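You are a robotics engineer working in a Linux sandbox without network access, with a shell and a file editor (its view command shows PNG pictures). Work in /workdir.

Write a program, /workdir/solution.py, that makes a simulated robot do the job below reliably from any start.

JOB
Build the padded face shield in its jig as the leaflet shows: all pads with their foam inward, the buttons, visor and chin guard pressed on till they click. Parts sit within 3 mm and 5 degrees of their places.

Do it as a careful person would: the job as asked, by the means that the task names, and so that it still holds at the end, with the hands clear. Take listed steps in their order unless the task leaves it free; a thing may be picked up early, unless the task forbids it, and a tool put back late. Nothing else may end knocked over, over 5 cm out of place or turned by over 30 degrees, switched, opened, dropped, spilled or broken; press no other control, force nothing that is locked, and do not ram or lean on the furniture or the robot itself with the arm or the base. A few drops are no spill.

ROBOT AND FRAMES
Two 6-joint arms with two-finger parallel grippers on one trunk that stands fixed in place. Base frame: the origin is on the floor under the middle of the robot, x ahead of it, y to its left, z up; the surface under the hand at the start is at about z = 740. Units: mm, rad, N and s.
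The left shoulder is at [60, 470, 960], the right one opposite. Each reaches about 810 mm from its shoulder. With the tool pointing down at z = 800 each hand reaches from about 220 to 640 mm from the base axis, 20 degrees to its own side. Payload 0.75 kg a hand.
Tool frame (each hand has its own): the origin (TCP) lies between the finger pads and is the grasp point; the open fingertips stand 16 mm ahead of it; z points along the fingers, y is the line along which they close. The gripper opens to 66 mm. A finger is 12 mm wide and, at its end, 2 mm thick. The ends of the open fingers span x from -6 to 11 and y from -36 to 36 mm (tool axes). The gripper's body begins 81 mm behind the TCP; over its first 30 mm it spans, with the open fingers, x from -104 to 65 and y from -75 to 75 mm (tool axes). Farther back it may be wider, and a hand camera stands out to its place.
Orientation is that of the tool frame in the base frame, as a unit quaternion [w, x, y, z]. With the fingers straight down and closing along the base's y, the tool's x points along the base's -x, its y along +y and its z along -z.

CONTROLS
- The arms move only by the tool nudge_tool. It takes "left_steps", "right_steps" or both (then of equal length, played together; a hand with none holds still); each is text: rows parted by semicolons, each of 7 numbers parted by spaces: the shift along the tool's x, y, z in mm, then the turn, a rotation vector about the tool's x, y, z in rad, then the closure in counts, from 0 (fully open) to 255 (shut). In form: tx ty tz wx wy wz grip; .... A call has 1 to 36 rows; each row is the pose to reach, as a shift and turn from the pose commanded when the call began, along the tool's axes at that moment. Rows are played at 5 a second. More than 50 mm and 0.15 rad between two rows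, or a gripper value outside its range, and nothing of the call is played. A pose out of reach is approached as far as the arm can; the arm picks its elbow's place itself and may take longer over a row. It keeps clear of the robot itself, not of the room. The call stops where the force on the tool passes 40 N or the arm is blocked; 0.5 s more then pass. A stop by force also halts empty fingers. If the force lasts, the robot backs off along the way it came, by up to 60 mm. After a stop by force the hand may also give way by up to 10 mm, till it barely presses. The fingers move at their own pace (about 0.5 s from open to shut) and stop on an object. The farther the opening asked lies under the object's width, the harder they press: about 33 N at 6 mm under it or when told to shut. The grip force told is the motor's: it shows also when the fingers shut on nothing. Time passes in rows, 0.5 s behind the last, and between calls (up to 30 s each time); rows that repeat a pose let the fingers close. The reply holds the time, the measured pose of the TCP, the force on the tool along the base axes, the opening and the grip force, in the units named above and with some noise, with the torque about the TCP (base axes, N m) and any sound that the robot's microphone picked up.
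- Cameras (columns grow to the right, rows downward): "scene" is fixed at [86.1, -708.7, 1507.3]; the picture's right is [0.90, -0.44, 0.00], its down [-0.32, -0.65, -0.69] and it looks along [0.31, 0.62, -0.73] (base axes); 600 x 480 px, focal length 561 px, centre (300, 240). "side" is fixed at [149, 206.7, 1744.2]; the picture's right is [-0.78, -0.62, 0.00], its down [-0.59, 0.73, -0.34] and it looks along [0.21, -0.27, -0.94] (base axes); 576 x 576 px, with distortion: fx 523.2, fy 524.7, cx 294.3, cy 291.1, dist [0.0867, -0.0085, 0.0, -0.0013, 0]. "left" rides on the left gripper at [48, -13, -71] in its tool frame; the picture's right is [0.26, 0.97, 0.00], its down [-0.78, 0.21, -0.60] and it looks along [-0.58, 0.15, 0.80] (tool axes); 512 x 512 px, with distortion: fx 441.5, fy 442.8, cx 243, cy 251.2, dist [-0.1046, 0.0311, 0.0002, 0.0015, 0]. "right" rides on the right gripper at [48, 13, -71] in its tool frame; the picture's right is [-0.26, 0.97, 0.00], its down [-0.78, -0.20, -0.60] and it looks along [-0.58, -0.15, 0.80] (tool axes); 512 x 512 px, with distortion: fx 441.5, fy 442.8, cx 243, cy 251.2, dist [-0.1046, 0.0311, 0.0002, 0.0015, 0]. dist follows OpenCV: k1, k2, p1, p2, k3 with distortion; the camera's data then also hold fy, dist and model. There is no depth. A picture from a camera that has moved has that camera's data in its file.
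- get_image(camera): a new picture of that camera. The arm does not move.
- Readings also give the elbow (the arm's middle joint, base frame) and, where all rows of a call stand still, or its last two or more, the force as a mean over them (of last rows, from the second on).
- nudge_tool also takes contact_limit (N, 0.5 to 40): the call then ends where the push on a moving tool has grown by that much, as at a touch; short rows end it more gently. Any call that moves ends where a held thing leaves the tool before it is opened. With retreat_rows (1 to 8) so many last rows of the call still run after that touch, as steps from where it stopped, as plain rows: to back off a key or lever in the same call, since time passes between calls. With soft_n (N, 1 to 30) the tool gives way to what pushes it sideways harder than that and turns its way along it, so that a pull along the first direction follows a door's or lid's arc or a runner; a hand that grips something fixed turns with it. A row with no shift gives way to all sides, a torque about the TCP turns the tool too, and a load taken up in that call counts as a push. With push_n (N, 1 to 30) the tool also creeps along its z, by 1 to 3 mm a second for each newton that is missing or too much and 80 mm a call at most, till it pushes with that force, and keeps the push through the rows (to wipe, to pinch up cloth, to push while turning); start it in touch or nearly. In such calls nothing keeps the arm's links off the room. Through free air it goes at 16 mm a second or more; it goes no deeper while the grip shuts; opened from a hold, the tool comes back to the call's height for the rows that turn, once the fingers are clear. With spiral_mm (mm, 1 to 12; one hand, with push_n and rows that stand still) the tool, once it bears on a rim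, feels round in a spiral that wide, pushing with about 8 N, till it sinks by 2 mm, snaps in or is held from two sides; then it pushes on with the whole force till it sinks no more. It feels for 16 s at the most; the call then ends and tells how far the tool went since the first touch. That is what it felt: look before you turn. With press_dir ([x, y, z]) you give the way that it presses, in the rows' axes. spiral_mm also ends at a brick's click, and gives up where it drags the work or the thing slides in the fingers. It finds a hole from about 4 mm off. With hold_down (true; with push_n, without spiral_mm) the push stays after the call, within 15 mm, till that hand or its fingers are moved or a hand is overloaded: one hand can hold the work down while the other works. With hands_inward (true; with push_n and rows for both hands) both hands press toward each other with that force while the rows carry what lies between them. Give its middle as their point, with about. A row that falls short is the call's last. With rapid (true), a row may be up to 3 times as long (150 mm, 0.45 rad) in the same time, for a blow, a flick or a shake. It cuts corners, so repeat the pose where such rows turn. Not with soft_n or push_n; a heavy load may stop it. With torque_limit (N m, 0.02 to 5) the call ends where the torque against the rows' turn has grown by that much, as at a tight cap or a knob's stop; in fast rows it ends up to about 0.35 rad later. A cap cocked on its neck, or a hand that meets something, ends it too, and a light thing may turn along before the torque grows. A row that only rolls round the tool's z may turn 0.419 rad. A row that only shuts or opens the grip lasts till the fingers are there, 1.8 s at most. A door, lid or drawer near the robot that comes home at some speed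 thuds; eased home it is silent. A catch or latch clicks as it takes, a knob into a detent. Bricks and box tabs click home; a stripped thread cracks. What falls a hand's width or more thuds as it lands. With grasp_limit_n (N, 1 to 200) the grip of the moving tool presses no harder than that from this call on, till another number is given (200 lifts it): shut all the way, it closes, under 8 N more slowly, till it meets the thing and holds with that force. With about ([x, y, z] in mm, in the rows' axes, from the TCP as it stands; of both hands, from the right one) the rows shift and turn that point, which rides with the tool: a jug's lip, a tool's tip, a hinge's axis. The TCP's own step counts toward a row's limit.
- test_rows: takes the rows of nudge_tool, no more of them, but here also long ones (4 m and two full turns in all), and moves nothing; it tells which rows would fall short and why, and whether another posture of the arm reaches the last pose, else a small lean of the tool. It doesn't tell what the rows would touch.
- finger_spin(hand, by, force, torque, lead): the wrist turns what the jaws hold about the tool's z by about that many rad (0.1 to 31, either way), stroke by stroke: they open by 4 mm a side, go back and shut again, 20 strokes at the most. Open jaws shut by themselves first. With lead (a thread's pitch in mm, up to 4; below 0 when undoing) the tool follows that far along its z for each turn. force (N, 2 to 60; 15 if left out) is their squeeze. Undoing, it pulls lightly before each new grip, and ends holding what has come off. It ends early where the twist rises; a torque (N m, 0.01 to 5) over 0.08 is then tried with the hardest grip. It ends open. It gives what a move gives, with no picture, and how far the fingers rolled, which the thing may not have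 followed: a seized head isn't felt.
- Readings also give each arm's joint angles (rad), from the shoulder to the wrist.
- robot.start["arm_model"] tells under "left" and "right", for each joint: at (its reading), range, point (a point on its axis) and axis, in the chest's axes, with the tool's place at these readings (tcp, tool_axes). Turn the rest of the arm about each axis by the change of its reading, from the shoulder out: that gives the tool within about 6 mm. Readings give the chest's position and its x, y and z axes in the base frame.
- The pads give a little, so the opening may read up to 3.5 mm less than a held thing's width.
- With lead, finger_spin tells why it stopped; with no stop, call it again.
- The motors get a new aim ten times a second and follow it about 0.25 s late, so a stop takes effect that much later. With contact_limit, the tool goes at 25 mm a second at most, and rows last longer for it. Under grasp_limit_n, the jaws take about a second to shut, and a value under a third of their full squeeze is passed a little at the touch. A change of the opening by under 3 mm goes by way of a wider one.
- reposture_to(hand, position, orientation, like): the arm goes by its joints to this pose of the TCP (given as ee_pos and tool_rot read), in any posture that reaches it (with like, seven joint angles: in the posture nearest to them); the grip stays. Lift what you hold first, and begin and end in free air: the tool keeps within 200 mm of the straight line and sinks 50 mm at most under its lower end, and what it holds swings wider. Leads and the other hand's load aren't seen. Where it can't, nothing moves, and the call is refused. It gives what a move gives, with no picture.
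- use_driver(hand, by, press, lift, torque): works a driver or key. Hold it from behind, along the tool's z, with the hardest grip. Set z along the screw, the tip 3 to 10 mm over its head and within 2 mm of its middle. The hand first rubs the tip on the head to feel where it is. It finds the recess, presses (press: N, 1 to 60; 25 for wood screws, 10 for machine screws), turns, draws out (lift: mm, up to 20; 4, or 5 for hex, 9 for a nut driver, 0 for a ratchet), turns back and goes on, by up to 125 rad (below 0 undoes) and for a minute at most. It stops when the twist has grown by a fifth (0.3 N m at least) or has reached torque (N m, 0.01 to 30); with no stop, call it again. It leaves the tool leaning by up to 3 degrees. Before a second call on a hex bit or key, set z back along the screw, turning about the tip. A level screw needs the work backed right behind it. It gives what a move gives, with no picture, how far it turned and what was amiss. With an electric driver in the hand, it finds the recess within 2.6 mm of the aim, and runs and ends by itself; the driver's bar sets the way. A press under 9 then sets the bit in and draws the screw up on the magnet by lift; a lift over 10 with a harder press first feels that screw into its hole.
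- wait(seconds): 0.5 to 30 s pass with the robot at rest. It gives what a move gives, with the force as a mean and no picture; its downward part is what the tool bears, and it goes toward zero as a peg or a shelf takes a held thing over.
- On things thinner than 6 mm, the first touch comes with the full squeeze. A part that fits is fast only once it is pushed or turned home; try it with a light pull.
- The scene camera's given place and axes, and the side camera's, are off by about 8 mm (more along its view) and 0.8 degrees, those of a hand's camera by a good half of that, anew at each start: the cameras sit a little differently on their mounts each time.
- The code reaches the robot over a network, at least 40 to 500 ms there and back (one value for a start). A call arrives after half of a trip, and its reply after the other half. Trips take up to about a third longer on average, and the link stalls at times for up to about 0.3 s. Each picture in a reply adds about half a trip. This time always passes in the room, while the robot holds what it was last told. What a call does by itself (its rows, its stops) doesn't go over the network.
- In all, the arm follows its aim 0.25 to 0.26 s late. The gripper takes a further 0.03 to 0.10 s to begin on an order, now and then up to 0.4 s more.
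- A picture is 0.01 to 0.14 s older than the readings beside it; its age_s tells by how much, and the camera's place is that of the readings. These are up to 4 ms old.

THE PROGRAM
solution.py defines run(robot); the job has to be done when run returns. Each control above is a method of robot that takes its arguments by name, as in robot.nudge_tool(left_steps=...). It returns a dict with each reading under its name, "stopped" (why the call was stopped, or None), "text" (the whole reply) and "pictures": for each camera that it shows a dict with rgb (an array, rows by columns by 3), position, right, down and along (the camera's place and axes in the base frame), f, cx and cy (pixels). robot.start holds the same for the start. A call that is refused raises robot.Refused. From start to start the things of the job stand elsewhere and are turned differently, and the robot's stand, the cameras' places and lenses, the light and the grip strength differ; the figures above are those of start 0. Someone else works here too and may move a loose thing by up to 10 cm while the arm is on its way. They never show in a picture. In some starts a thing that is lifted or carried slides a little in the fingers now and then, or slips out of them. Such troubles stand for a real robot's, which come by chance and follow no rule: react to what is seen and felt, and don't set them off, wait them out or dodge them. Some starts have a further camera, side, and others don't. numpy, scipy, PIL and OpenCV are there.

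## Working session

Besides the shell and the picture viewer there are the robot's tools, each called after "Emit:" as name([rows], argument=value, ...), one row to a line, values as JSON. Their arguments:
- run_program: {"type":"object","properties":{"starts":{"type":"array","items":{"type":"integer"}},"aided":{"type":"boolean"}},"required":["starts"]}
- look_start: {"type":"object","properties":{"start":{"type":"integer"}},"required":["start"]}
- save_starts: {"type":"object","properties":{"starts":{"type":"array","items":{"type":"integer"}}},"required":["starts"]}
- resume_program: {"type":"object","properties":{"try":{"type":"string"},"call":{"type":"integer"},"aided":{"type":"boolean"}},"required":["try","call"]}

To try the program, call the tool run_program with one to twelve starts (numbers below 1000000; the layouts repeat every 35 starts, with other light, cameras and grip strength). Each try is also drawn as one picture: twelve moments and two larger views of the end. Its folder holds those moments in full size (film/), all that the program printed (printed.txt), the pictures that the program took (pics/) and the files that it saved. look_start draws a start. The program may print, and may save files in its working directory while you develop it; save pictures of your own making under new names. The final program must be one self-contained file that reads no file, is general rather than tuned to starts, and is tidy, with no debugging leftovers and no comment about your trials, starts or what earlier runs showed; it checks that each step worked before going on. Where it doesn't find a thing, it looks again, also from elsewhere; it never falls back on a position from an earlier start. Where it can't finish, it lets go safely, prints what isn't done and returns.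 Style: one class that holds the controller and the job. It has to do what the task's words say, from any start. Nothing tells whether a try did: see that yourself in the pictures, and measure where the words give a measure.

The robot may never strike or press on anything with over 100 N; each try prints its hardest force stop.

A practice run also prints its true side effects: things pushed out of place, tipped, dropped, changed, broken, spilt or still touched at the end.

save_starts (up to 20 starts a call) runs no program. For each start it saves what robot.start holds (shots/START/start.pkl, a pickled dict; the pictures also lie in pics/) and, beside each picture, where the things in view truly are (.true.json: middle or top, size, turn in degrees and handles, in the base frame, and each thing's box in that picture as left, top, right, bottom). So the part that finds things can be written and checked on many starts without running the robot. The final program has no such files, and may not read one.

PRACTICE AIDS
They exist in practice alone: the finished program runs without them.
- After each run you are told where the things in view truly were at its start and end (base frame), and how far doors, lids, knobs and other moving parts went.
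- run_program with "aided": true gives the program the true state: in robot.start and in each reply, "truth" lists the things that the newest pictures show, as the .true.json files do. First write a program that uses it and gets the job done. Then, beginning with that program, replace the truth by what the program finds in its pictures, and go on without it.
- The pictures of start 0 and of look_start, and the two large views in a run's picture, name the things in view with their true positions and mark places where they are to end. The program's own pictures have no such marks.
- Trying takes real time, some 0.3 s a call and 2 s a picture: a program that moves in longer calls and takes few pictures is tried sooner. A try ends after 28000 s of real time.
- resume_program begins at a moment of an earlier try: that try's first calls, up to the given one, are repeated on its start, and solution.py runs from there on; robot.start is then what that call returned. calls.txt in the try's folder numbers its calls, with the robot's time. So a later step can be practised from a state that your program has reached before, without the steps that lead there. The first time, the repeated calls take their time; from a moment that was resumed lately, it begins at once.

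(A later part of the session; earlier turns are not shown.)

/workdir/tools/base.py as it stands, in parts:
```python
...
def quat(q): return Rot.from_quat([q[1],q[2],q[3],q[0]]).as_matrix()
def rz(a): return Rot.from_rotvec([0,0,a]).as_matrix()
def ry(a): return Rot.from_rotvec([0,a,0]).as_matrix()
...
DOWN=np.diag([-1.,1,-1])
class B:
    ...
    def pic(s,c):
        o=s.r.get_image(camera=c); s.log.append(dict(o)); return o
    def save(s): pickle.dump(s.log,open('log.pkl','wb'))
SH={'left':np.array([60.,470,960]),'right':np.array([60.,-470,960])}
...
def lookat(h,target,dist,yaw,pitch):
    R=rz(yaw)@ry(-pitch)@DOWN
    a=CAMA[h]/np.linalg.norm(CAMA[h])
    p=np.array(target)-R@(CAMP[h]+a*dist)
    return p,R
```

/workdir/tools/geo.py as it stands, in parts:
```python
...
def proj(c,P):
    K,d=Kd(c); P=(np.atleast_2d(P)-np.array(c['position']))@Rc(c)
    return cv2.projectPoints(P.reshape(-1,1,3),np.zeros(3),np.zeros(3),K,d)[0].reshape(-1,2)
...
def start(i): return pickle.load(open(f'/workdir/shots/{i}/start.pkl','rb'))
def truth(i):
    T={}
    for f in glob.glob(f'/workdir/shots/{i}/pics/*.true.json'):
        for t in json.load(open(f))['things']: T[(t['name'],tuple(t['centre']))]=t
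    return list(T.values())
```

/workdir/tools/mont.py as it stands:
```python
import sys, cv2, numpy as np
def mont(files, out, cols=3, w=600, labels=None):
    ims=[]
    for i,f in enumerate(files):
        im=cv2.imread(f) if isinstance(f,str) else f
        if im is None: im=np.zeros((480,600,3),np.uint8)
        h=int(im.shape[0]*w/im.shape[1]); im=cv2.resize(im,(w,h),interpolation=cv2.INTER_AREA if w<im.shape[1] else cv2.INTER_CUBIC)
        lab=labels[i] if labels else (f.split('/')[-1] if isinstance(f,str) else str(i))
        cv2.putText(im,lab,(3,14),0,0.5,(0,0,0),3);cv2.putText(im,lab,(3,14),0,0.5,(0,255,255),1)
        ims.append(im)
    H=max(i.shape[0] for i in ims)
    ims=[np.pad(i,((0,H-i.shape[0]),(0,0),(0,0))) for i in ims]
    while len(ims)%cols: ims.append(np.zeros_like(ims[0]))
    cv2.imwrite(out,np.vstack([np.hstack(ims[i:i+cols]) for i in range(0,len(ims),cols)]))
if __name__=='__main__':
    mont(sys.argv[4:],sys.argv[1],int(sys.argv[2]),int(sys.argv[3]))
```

View /workdir/v/a.png

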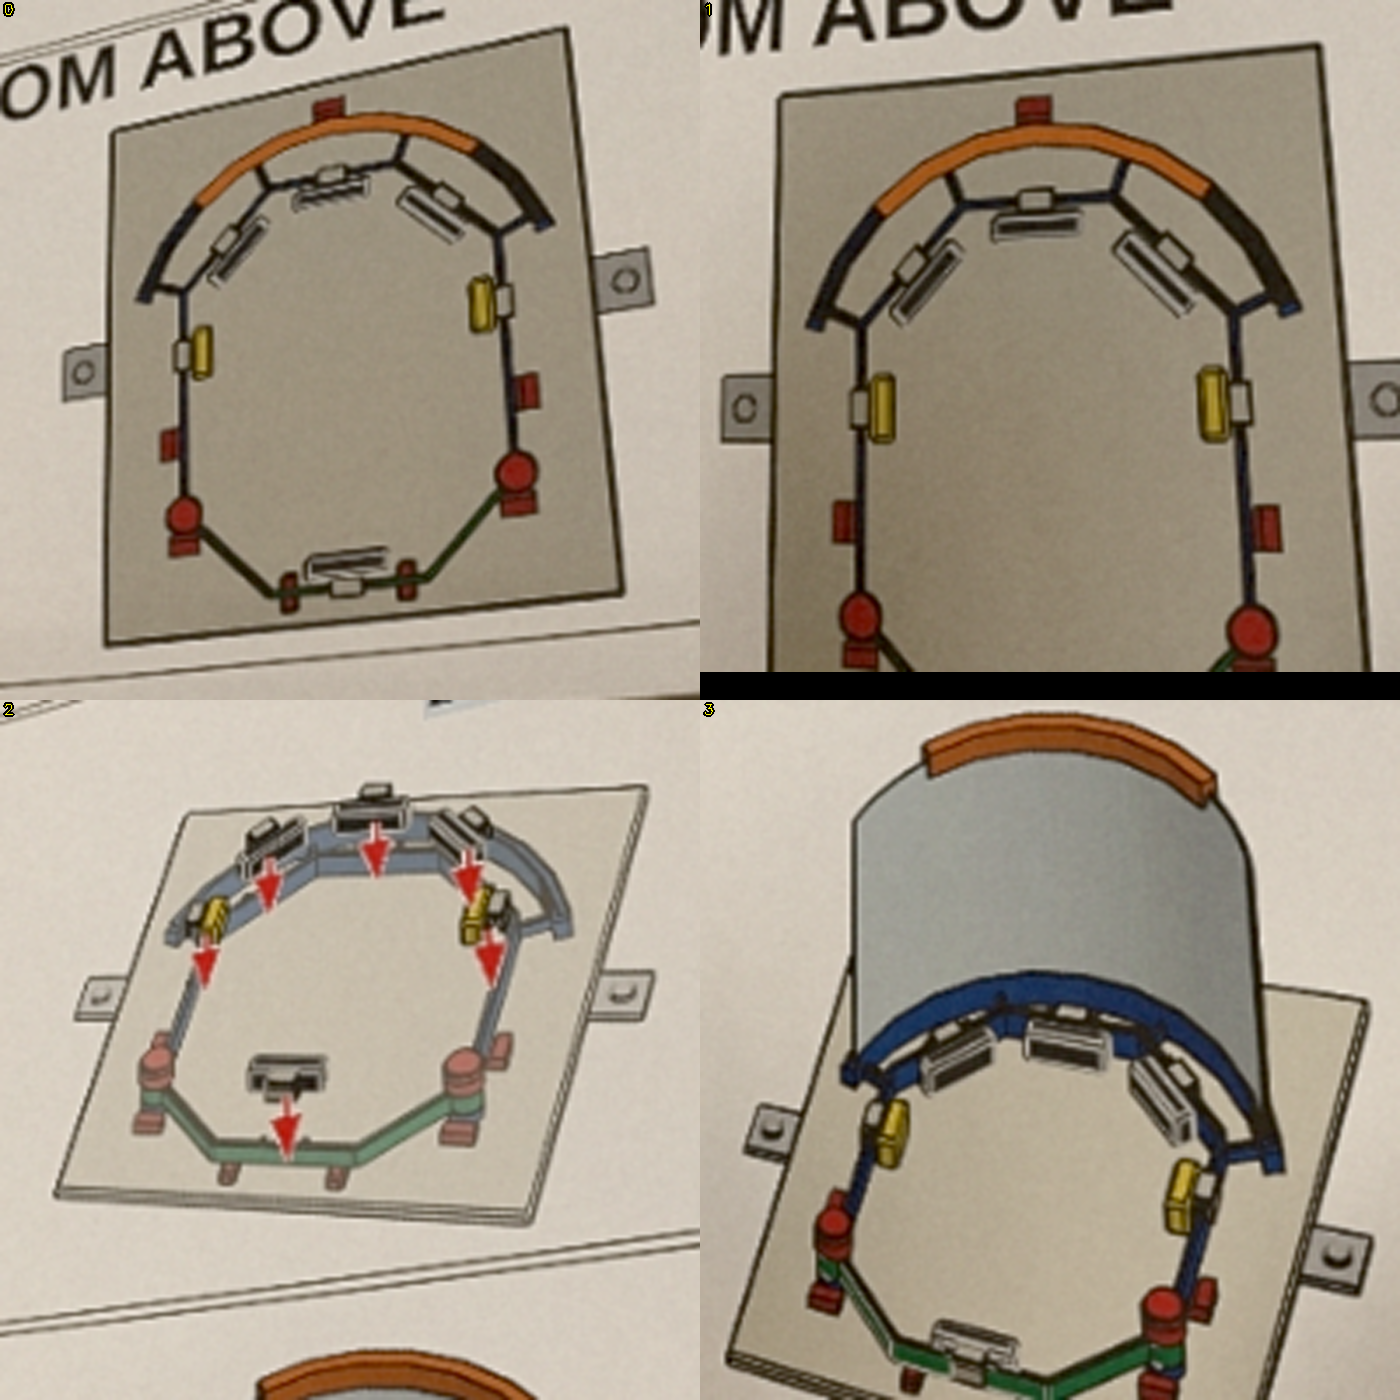

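View /workdir/runs/005_start0/film.png

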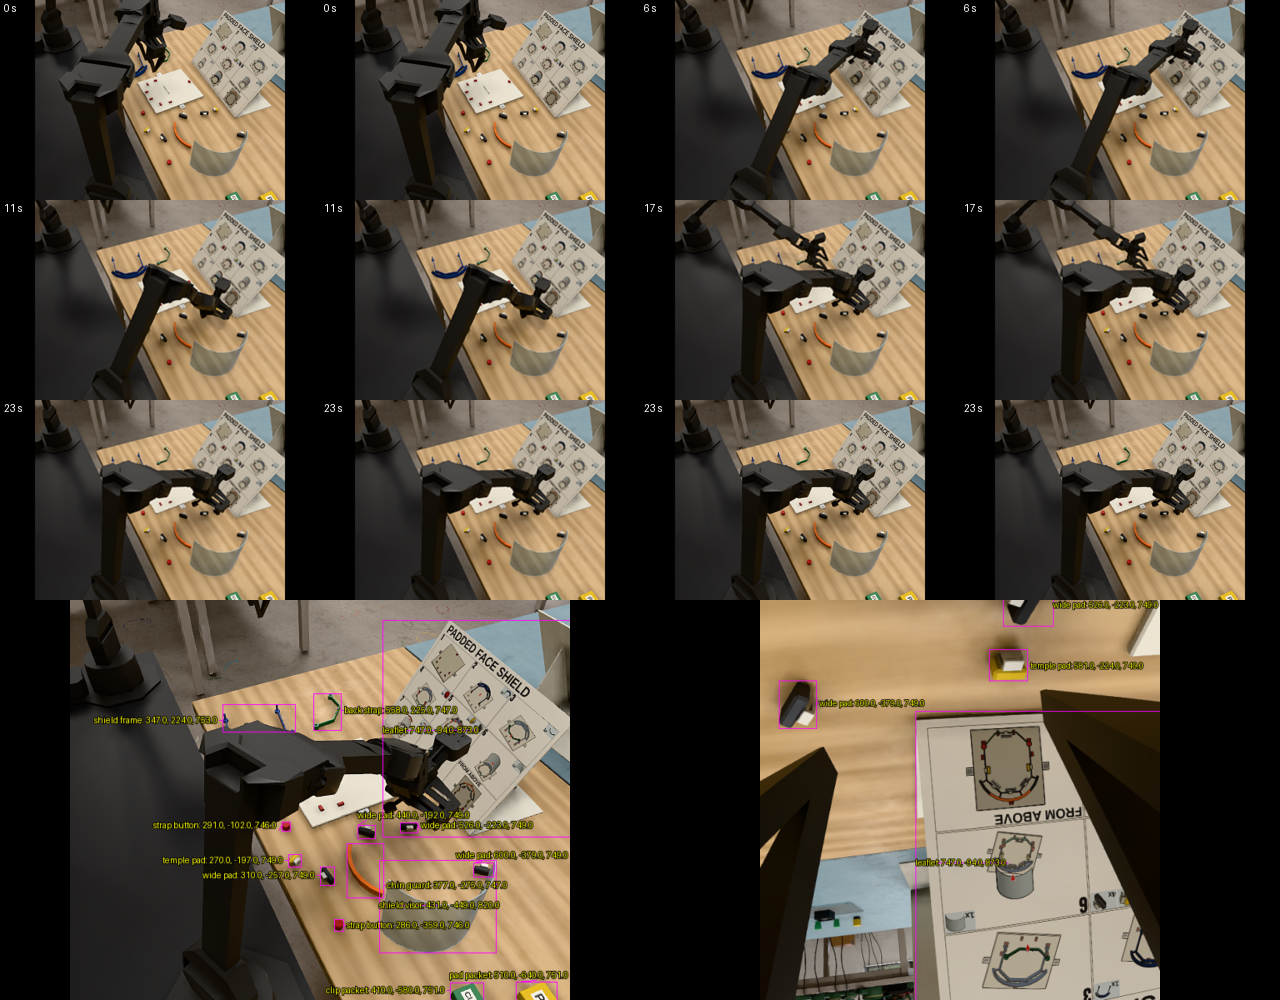

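```bash
cd /workdir; cat >> tools/base.py <<'E'
SG={'left':-1,'right':1}
def fk(h,q):
    s=SG[h]; A=rz(s*q[0]); F=A@ry(q[1]+q[2]); R=F@rz(s*q[3])@ry(q[4])@rz(s*q[5])
    return SH[h]+A@ry(q[1])@[60,0,300]+F[:,2]*300+R[:,2]*200,R
def ik(h,p,R):
    s=SG[h]; w=np.array(p)-200*R[:,2]-SH[h]; L=np.hypot(60,300); d=np.linalg.norm(w); a=np.arctan2(60,300)
    if d>604: return None
    phi=np.arctan2(w[1],w[0]); el=np.arctan2(np.hypot(w[0],w[1]),w[2])
    q1=el-np.arccos((L*L+d*d-300**2)/(2*L*d))-a; q2=np.pi-np.arccos((L*L+300**2-d*d)/(2*L*300))+a
    M=(rz(phi)@ry(q1+q2)).T@R
    return np.array([s*phi,q1,q2,s*np.arctan2(M[1,2],M[0,2]),np.arccos(M[2,2]),s*np.arctan2(M[2,1],-M[2,0])])
def joints(o,h): return np.delete(np.array(o[h+'_joint angles']),2)
def ok(h,p,R):
    q=ik(h,p,R)
    return q is not None and abs(q[5])<2.95 and 0.3<q[4]<2.1 and abs(q[3])<1.5 and -1.7<q[1]<1.2 and q[2]<2.9
def goj(s,h,p,R,g=None,**kw):
    p0,R0=s.cmd[h]; q0=ik(h,p0,R0); q1=ik(h,p,R); g=s.g[h] if g is None else g
    n=1
    while True:
        P=[fk(h,q0+(q1-q0)*i/n) for i in range(n+1)]
        if all(np.linalg.norm(a[0]-b[0])<48 and Rot.from_matrix(a[1].T@b[1]).magnitude()<0.145 for a,b in zip(P,P[1:])): break
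        n+=1
    P=P[1:]
    while P:
        C,P=P[:18],P[18:]; p0,R0=s.cmd[h]
        rows=';'.join(' '.join('%.4f'%x for x in [*(R0.T@(a-p0)),*Rot.from_matrix(R0.T@A).as_rotvec()])+' %d'%g for a,A in C)
        o=s.r.nudge_tool(**{h+'_steps':rows},**kw); s.cmd[h]=C[-1]; s.last=o; s.g[h]=g; s.log.append(dict(o,cmd=dict(s.cmd)))
        if o['stopped'] or 'reach' in o['text']: print(o['text'])
    return o
B.goj=goj
E
python3 -c "
import sys; sys.path.insert(0,'tools')
from base import *; from geo import *
L=pickle.load(open('runs/005_start0/log.pkl','rb'))
for o in L[:8]:
  if 'time_s' in o:
    for h in SH:
        p,R=fk(h,joints(o,h)); print(np.round(p-o[h+'_ee_pos'],1),np.round(Rot.from_matrix(R.T@quat(o[h+'_tool_rot'])).as_rotvec(),3),np.abs(ik(h,p,R)-joints(o,h)).max().round(5))
for i in range(36):
    s=start(i); r=[]
    for h in SH:
        g=s['pictures'][h]['rgb'].astype(np.float32).mean(2)
        m=np.hypot(cv2.Sobel(g,-1,1,0),cv2.Sobel(g,-1,0,1))/8; rng=cv2.dilate(g,np.ones((9,9)))-cv2.erode(g,np.ones((9,9)))
        k=(rng>90)&(m>=cv2.dilate(m,np.ones((3,3)))*0.9)
        r+=[round(float(np.median(m[k]/rng[k])),2), round(float(np.median(np.abs(g-cv2.medianBlur(g,3)))),1), int(np.median(g))]
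    print(i,r,end=' | ')
"
```

```text
[ 0.2  0.  -0.1] [ 0.002  0.    -0.001] 0.0
[ 0.1  0.4 -0.4] [-0.    -0.001 -0.001] 0.0
[-0.2 -0.3 -0.4] [ 0.    -0.001 -0.003] 0.0
[ 0.5 -0.2  0.1] [-0.001 -0.     0.   ] 0.0
[-0.3 -0.2 -0. ] [-0.001 -0.    -0.003] 0.0
[ 0.3  0.1 -0.4] [-0.    -0.001  0.001] 0.0
[ 0.1 -0.6  0.1] [-0.002  0.001 -0.003] 0.0
[ 0.4  0.2 -0.8] [ 0.001 -0.003  0.   ] 0.0
[ 0.1 -0.7  0.1] [-0.002  0.001 -0.003] 0.0
[ 0.3  0.8 -0.8] [ 0.001 -0.003  0.003] 0.0
0 [0.28, 0.3, 176, 0.35, 0.7, 147] | 1 [0.33, 0.3, 153, 0.31, 0.7, 187] | 2 [0.34, 0.3, 145, 0.35, 0.7, 134] | 3 [0.32, 0.7, 173, 0.34, 1.0, 131] | 4 [0.31, 0.3, 139, 0.35, 0.3, 137] | 5 [0.32, 0.3, 190, 0.32, 0.7, 173] | 6 [0.34, 0.7, 155, 0.35, 1.0, 148] | 7 [0.34, 0.3, 146, 0.36, 0.3, 126] | 8 [0.33, 0.3, 153, 0.29, 1.0, 129] | 9 [0.31, 0.7, 142, 0.35, 0.3, 124] | 10 [0.32, 0.7, 170, 0.28, 0.3, 201] | 11 [0.36, 0.3, 150, 0.3, 0.3, 134] | 12 [0.34, 0.7, 123, 0.39, 0.7, 122] | 13 [0.25, 0.7, 175, 0.34, 0.3, 171] | 14 [0.32, 1.0, 172, 0.36, 0.3, 136] | 15 [0.36, 0.3, 142, 0.36, 0.7, 124] | 16 [0.31, 0.7, 160, 0.34, 1.0, 153] | 17 [0.35, 0.3, 165, 0.35, 0.7, 143] | 18 [0.33, 0.3, 154, 0.34, 0.3, 133] | 19 [0.34, 0.3, 176, 0.38, 0.3, 152] | 20 [0.28, 0.7, 166, 0.29, 0.7, 190] | 21 [0.27, 0.7, 149, 0.32, 0.3, 140] | 22 [0.36, 0.3, 164, 0.3, 0.7, 138] | 23 [0.29, 0.3, 154, 0.37, 0.3, 150] | 24 [0.33, 0.7, 147, 0.31, 0.3, 117] | 25 [0.34, 0.3, 173, 0.36, 0.7, 131] | 26 [0.33, 0.3, 146, 0.39, 0.3, 125] | 27 [0.29, 0.3, 166, 0.36, 0.3, 161] | 28 [0.3, 0.7, 159, 0.36, 0.3, 144] | 29 [0.36, 0.3, 196, 0.34, 1.0, 174] | 30 [0.32, 1.0, 157, 0.27, 0.3, 158] | 31 [0.34, 0.3, 180, 0.24, 0.3, 211] | 32 [0.27, 0.3, 145, 0.33, 0.7, 129] | 33 [0.33, 0.3, 184, 0.31, 0.3, 163] | 34 [0.32, 0.7, 146, 0.35, 0.3, 131] | 35 [0.32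, 0.7, 169, 0.38, 0.3, 163] | 
```

```bash
cd /workdir; cat > tools/e2.py <<'E'
def run(robot):
    b=B(robot); rng=np.random.default_rng(0)
    T={}
    for t in robot.start['truth']: T.setdefault(t['name'],[]).append(np.array(t['centre']))
    fr=T['shield frame'][0]; st=T['back strap'][0]; jig=np.array([455,40,748.])
    def views(h,tag,c,specs,zmin=792):
        for dist,yaw,pitch,off in specs:
            p,R=lookat(h,c+np.array(off),dist,yaw,pitch)
            p[2]=max(p[2],zmin)
            if not ok(h,p,R): print('skip',tag,dist,yaw,pitch,off); continue
            q0=ik(h,*b.cmd[h]); q1=ik(h,p,R)
            if min(fk(h,q0+(q1-q0)*t)[0][2] for t in np.linspace(0,1,9))<zmin-3 or np.abs(q1-q0).max()>0.8:
                u=b.cmd[h][0]*1;u[2]=max(u[2],860)
                if ok(h,u,b.cmd[h][1]): b.goj(h,u,b.cmd[h][1])
                u=p*1;u[2]=max(u[2],860)
                if ok(h,u,R): b.goj(h,u,R)
            b.goj(h,p,R); b.r.wait(seconds=0.5); b.last=b.r.wait(seconds=0.5); b.log.append(dict(b.last,cmd=dict(b.cmd)))
            b.pic(h); b.log[-1]['tag']=tag
    b.goj('right',[300,-400,1050],DOWN)
    Z=(0,0,0)
    views('left','frame',fr,[(300,0,-0.5,Z),(260,1.5,-0.3,Z),(260,-1.5,-0.3,Z),(260,-3,-0.2,Z),
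      (150,-1.57,0,(0,-70,0)),(150,-1.57,-0.6,(0,-80,0)),(150,-0.8,0,(60,-50,0)),(150,-2.3,0,(-60,-50,0)),(150,0,0,(75,-30,0)),(150,0,0.4,(75,70,0)),(150,0,-0.5,(75,70,0)),(150,1.57,0.3,(0,-70,0)),(150,1.0,0,(-60,-50,0)),(150,-1.57,0.5,(0,-70,0)),(150,-3,0.3,(-75,60,0))])
    views('left','strap',st,[(200,0,0,Z),(160,0,0.4,(-50,-30,0)),(160,0,0.4,(0,20,0)),(160,-0.8,0.3,(0,0,0)),(160,0.8,0.3,(0,0,0))])
    views('left','jig',jig,[(300,-0.8,0,Z),(300,0,0,Z),(330,-1.5,0,Z),(300,-0.8,0.3,Z),(280,-2.2,0,Z),(250,-0.8,0,(-40,0,0)),(160,-0.8,0,(-70,70,0)),(160,-0.8,0.2,(-100,0,0)),(160,-0.8,0.5,(100,0,0)),(160,-1.5,0.2,(-70,70,0)),(160,0.5,0,(-70,70,0)),(160,-0.3,0.5,(-70,70,0))])
    b.goj('left',[300,400,1050],DOWN)
    b.goj('right',[300,-200,1000],DOWN)
    views('right','jig',jig,[(300,0.8,0.1,Z),(300,0,0.1,Z),(330,1.5,0,Z),(300,0.8,0.3,Z),(160,0.8,0,(-70,-70,0)),(160,0.8,0.4,(-100,0,0))])
    near=lambda n,c:min(T[n],key=lambda x:np.linalg.norm(x[:2]-c))
    for n,c in (('strap button',(420,-130)),('temple pad',(420,-190)),('wide pad',(330,-180))):
        views('right',n,near(n,np.array(c)),[(130,0.8,-0.5,Z),(130,0,0,Z),(130,0.8,0.4,Z),(130,1.6,0.2,Z),(130,2.4,0,Z)],zmin=785)
    views('right','chin',T['chin guard'][0],[(160,0.9,0.5,Z),(200,0.7,0.4,Z)])
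    b.save()
E
cat tools/base.py tools/e2.py > solution.py; python3 -c "
import sys; sys.path.insert(0,'tools')
from geo import *
for t in truth(2): print(t['name'],t['centre'],t['yaw'])"
```

```text
shield frame [361.0, 318.0, 753.0] -173.0
back strap [602.0, 263.0, 747.0] -157.0
wide pad [393.0, -267.0, 749.0] 103.0
wide pad [546.0, -312.0, 749.0] -154.0
wide pad [434.0, -364.0, 749.0] 175.0
wide pad [320.0, -200.0, 749.0] 105.0
temple pad [416.0, -134.0, 749.0] -134.0
temple pad [352.0, -360.0, 749.0] 53.0
strap button [250.0, -16.0, 746.0] 155.0
strap button [466.0, -140.0, 746.0] 55.0
shield visor [668.0, -247.0, 820.0] -83.0
chin guard [630.0, -50.0, 747.0] -117.0
clip packet [410.0, -530.0, 751.0] -95.0
ear saver bundle [320.0, -580.0, 750.0] -86.0
pad packet [510.0, -590.0, 751.0] -95.0
```

Emit:
run_program(starts=[2], aided=true)

```text
start 2: the program ran to its end; ended at 329 s after 268 calls; force stops 0; side effects: none; picture: runs/006_start2/film.png
truly, at the start (base frame, mm): shield frame middle [361.0, 318.0, 753.0], turned -173.0 degrees; back strap middle [602.0, 263.0, 747.0], turned -157.0 degrees; wide pad middle [393.0, -267.0, 749.0], turned 103.0 degrees; wide pad middle [546.0, -312.0, 749.0], turned -154.0 degrees; wide pad middle [434.0, -364.0, 749.0], turned 175.0 degrees; wide pad middle [320.0, -200.0, 749.0], turned 105.0 degrees; temple pad middle [416.0, -134.0, 749.0], turned -134.0 degrees; temple pad middle [352.0, -360.0, 749.0], turned 53.0 degrees; strap button middle [250.0, -16.0, 746.0], turned 155.0 degrees; strap button middle [466.0, -140.0, 746.0], turned 55.0 degrees; shield visor middle [668.0, -247.0, 820.0], turned -83.0 degrees; chin guard middle [630.0, -50.0, 747.0], turned -117.0 degrees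; clip packet middle [410.0, -530.0, 751.0], turned -95.0 degrees; ear saver bundle middle [320.0, -580.0, 750.0], turned -86.0 degrees; pad packet middle [510.0, -590.0, 751.0], turned -95.0 degrees
truly, at the end (base frame, mm): shield frame middle [361.0, 318.0, 753.0], turned -173.0 degrees; back strap middle [602.0, 263.0, 747.0], turned -157.0 degrees; wide pad middle [393.0, -267.0, 749.0], turned 103.0 degrees; wide pad middle [546.0, -312.0, 749.0], turned -154.0 degrees; wide pad middle [434.0, -364.0, 749.0], turned 175.0 degrees; wide pad middle [320.0, -200.0, 749.0], turned 105.0 degrees; temple pad middle [416.0, -134.0, 749.0], turned -134.0 degrees; temple pad middle [352.0, -360.0, 749.0], turned 53.0 degrees; strap button middle [250.0, -16.0, 746.0], turned 155.0 degrees; strap button middle [466.0, -140.0, 746.0], turned 55.0 degrees; shield visor middle [668.0, -247.0, 820.0], turned -83.0 degrees; chin guard middle [630.0, -50.0, 747.0], turned -117.0 degrees; leaflet middle [805.0, 133.0, 873.0], turned -88.0 degrees
skip frame 150 0 0.4 (75, 70, 0)
skip jig 300 0 0.1 (0, 0, 0)
skip strap button 130 0.8 -0.5 (0, 0, 0)
skip temple pad 130 0.8 0.4 (0, 0, 0)
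skip wide pad 130 0.8 0.4 (0, 0, 0)
```

```bash
cd /workdir; cat >> tools/geo.py <<'E'
def views(run):
    L=pickle.load(open(glob.glob(f'/workdir/runs/{run:03d}_*')[0]+'/log.pkl','rb')); V=[]; last=None
    for o in L:
        if 'time_s' in o: last=o
        for h,c in o['pictures'].items(): V.append(dict(c,hand=h,tag=o.get('tag'),read=last,truth=o.get('truth')))
    return V
E
python3 -c "
import sys; sys.path.insert(0,'tools')
from mont import *; from geo import *
V=views(6); print([(i,v['tag']) for i,v in enumerate(V)])
I=[0,4,5,6,7,8,9,10,11,12,13,15]
mont([V[i]['rgb'][::-1,::-1,::-1].copy() for i in I],'v/a.png',4,500,[str(i) for i in I])
"
```

```text
[(0, 'frame'), (1, 'frame'), (2, 'frame'), (3, 'frame'), (4, 'frame'), (5, 'frame'), (6, 'frame'), (7, 'frame'), (8, 'frame'), (9, 'frame'), (10, 'frame'), (11, 'frame'), (12, 'frame'), (13, 'frame'), (14, 'strap'), (15, 'strap'), (16, 'strap'), (17, 'strap'), (18, 'strap'), (19, 'jig'), (20, 'jig'), (21, 'jig'), (22, 'jig'), (23, 'jig'), (24, 'jig'), (25, 'jig'), (26, 'jig'), (27, 'jig'), (28, 'jig'), (29, 'jig'), (30, 'jig'), (31, 'jig'), (32, 'jig'), (33, 'jig'), (34, 'jig'), (35, 'jig'), (36, 'strap button'), (37, 'strap button'), (38, 'strap button'), (39, 'strap button'), (40, 'temple pad'), (41, 'temple pad'), (42, 'temple pad'), (43, 'temple pad'), (44, 'wide pad'), (45, 'wide pad'), (46, 'wide pad'), (47, 'wide pad'), (48, 'chin'), (49, 'chin')]
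```

View /workdir/v/a.png

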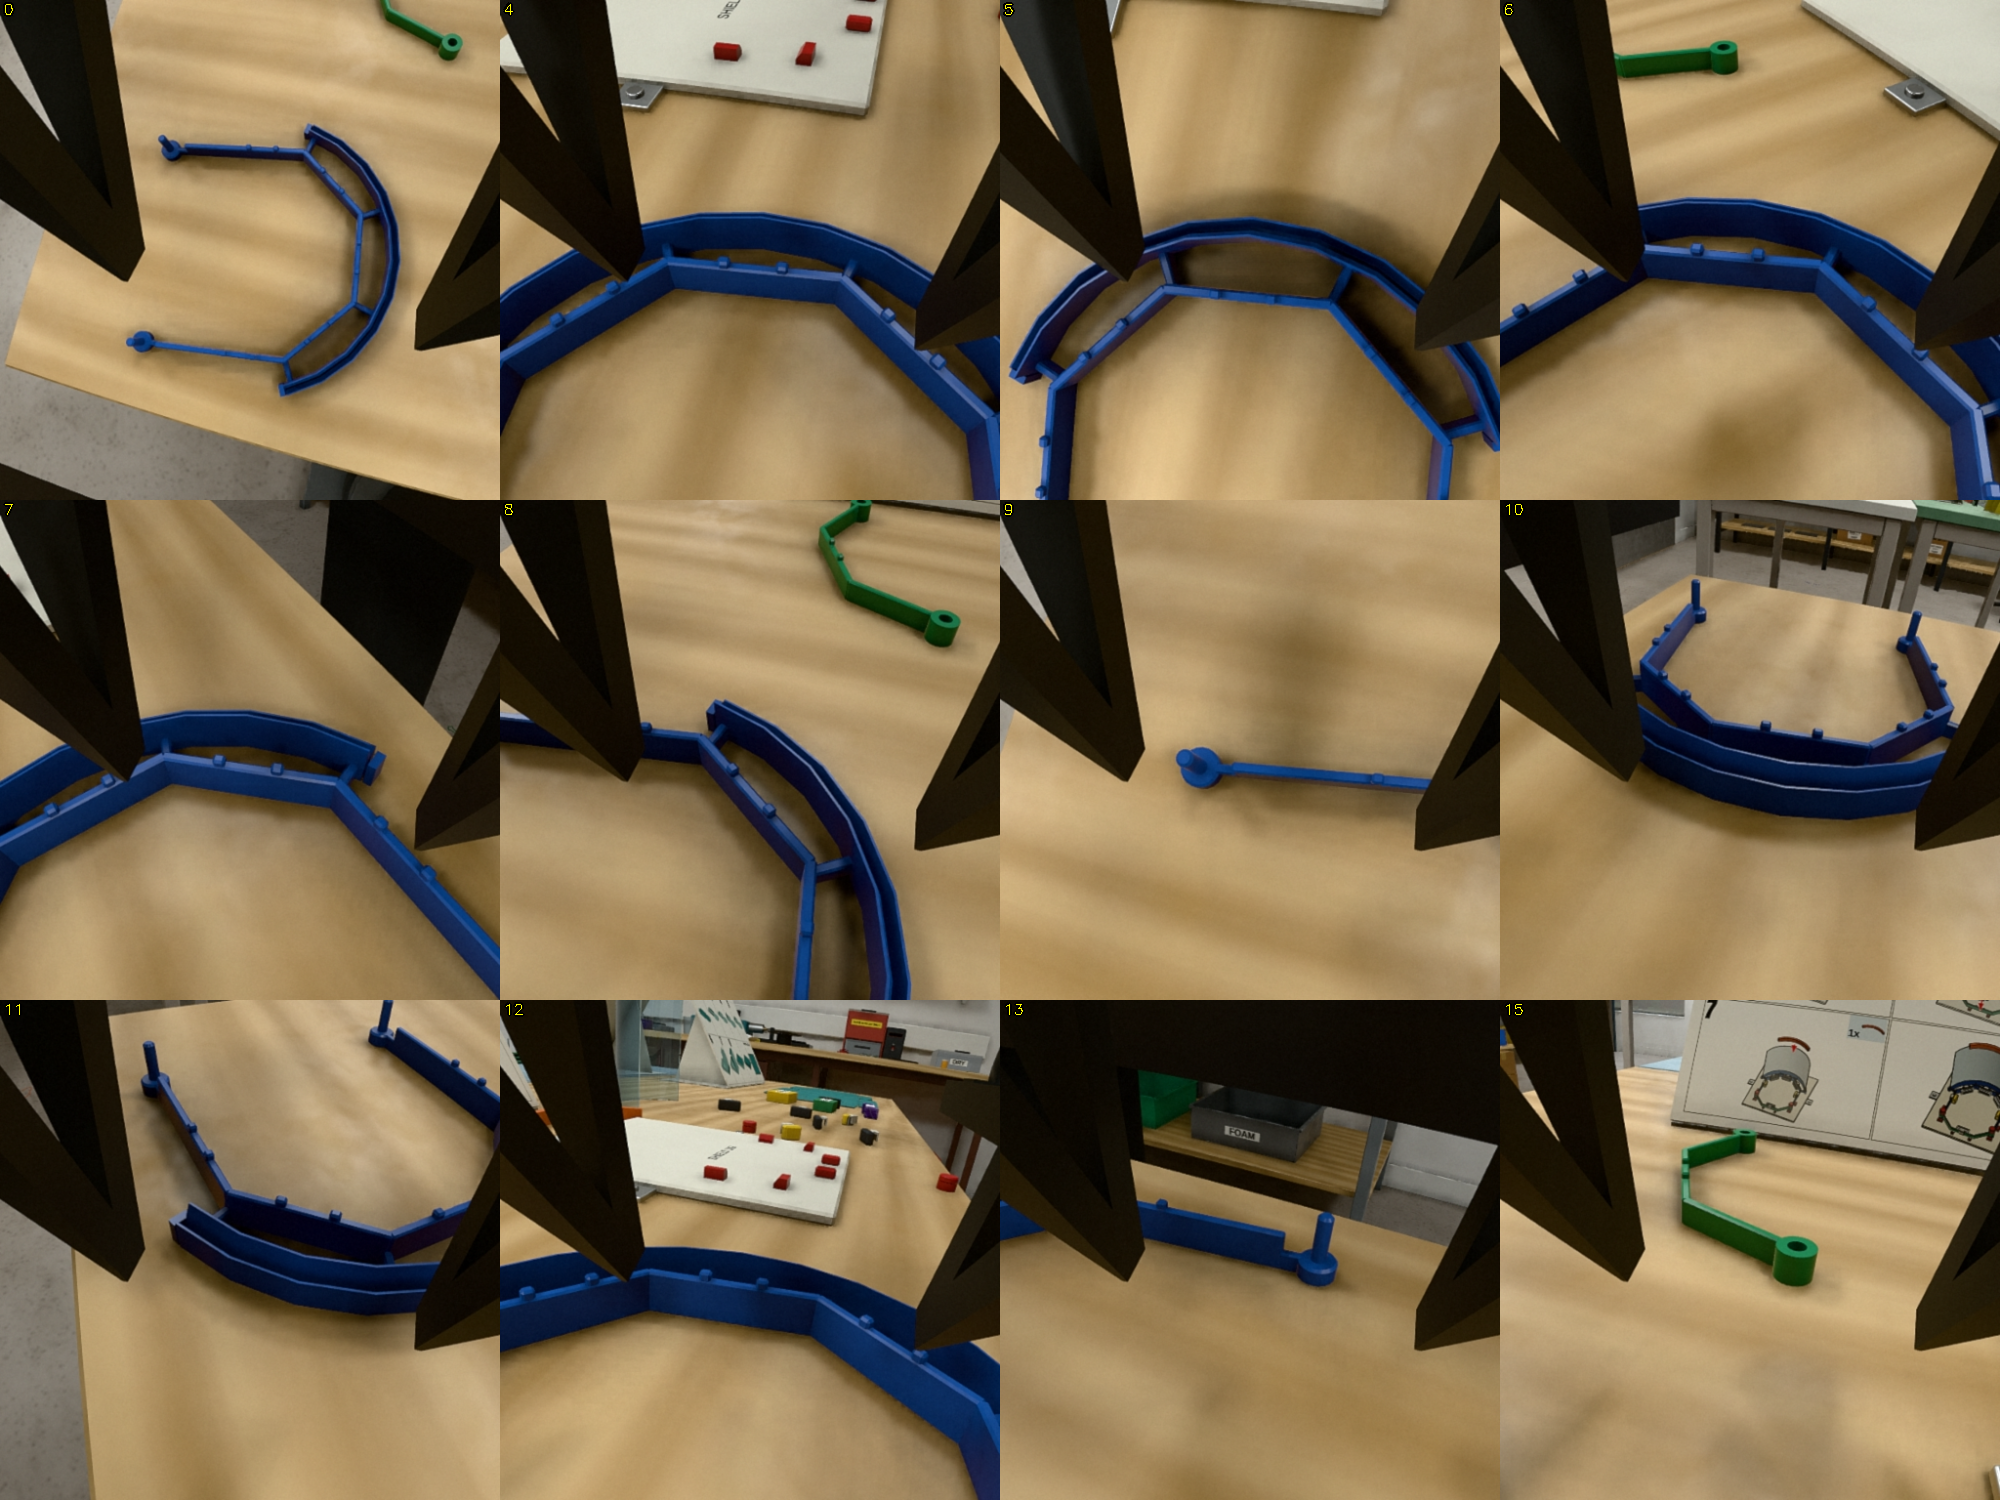

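```bash
cd /workdir; cat >> tools/mont.py <<'E'
def crop(v,cx,cy,r,gam=0.7):
    a=v['rgb'][::-1,::-1,::-1]; a=np.pad(a,((r,r),(r,r),(0,0)))[cy:cy+2*r,cx:cx+2*r]
    return (255*(a/255.)**gam).astype('uint8')
E
python3 -c "
import sys; sys.path.insert(0,'tools')
from mont import *; from geo import *
V=views(6)
ims=[];I=list(range(36,48))
for i in I:
    v=V[i]; T=[t for t in v['truth'] if t['name']==v['tag']]
    t=min(T,key=lambda t:np.hypot((t['box'][0]+t['box'][2])/2-256,(t['box'][1]+t['box'][3])/2-256)); b=t['box']
    ims.append(crop(v,511-(b[0]+b[2])//2,511-(b[1]+b[3])//2,45 if i<40 else 70))
mont(ims,'v/a.png',4,420,[str(i) for i in I])
"
```

```text
Traceback (most recent call last):
  File "<string>", line 8, in <module>
    t=min(T,key=lambda t:np.hypot((t['box'][0]+t['box'][2])/2-256,(t['box'][1]+t['box'][3])/2-256)); b=t['box']
  File "<string>", line 8, in <lambda>
    t=min(T,key=lambda t:np.hypot((t['box'][0]+t['box'][2])/2-256,(t['box'][1]+t['box'][3])/2-256)); b=t['box']
                                   ~^^^^^^^
KeyError: 'box'
```

View /workdir/v/a.png

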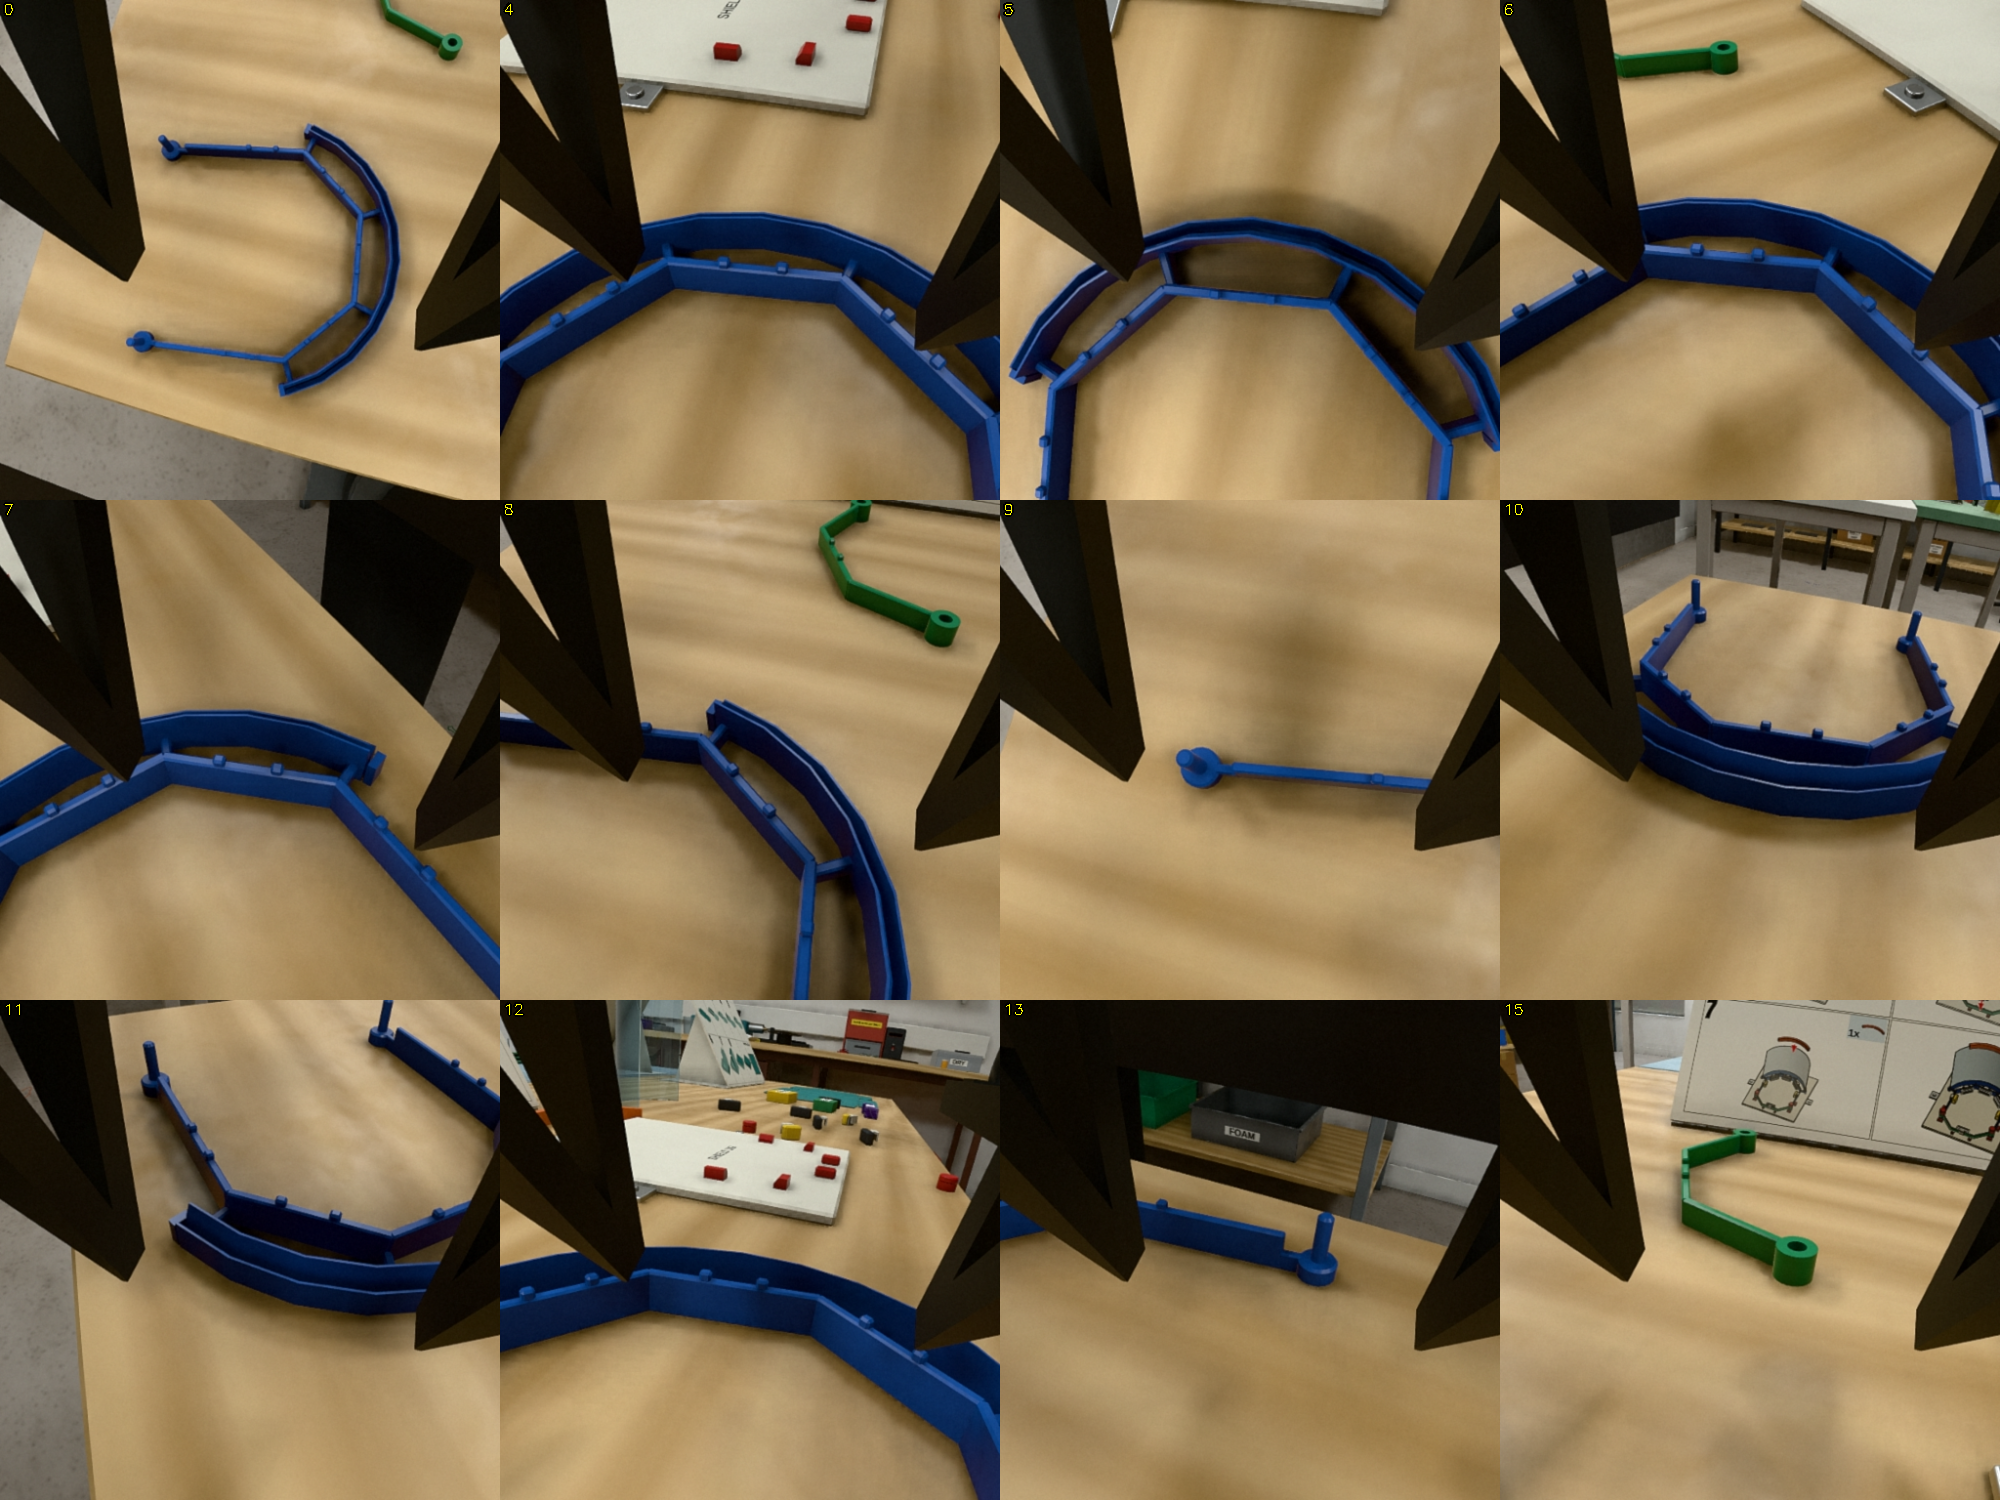

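```bash
cd /workdir; rm -f v/a.png; python3 -c "
import sys; sys.path.insert(0,'tools')
from mont import *; from geo import *
V=views(6)
ims=[];I=list(range(36,48))
for i in I:
    v=V[i]; T=[t for t in v['truth'] if t['name']==v['tag']]
    b=min([proj(v,t['centre'])[0] for t in T],key=lambda u:np.hypot(*(u-256))).astype(int)
    ims.append(crop(v,511-b[0],511-b[1]+(10),55 if i<40 else 80))
mont(ims,'v/a.png',4,400,[str(i) for i in I])
"
```

```text
(no output)
```

View /workdir/v/a.png

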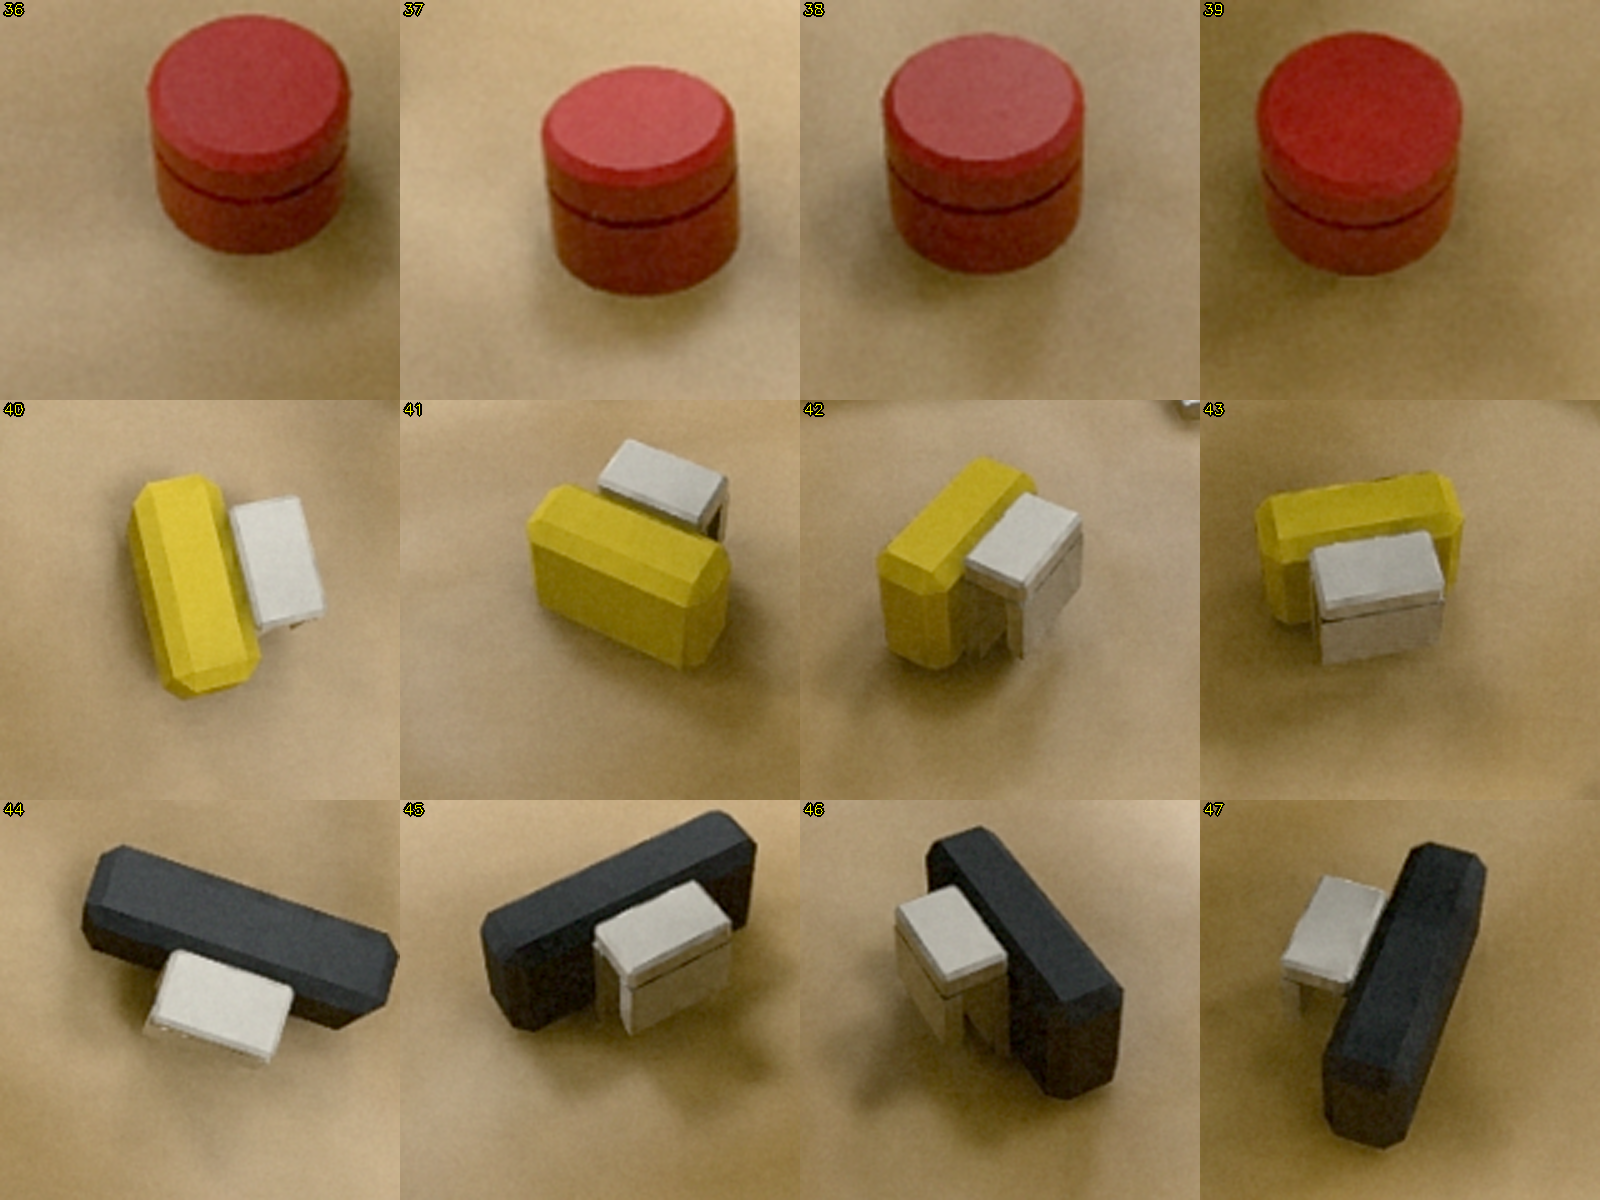

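```bash
cd /workdir; rm -f v/a.png; python3 -c "
import sys; sys.path.insert(0,'tools')
from mont import *; from geo import *
V=views(6)
I=[19,25,26,27,34,48]
mont([V[i]['rgb'][::-1,::-1,::-1].copy() for i in I],'v/a.png',3,600,[str(i) for i in I])
"
```

```text
(no output)
```

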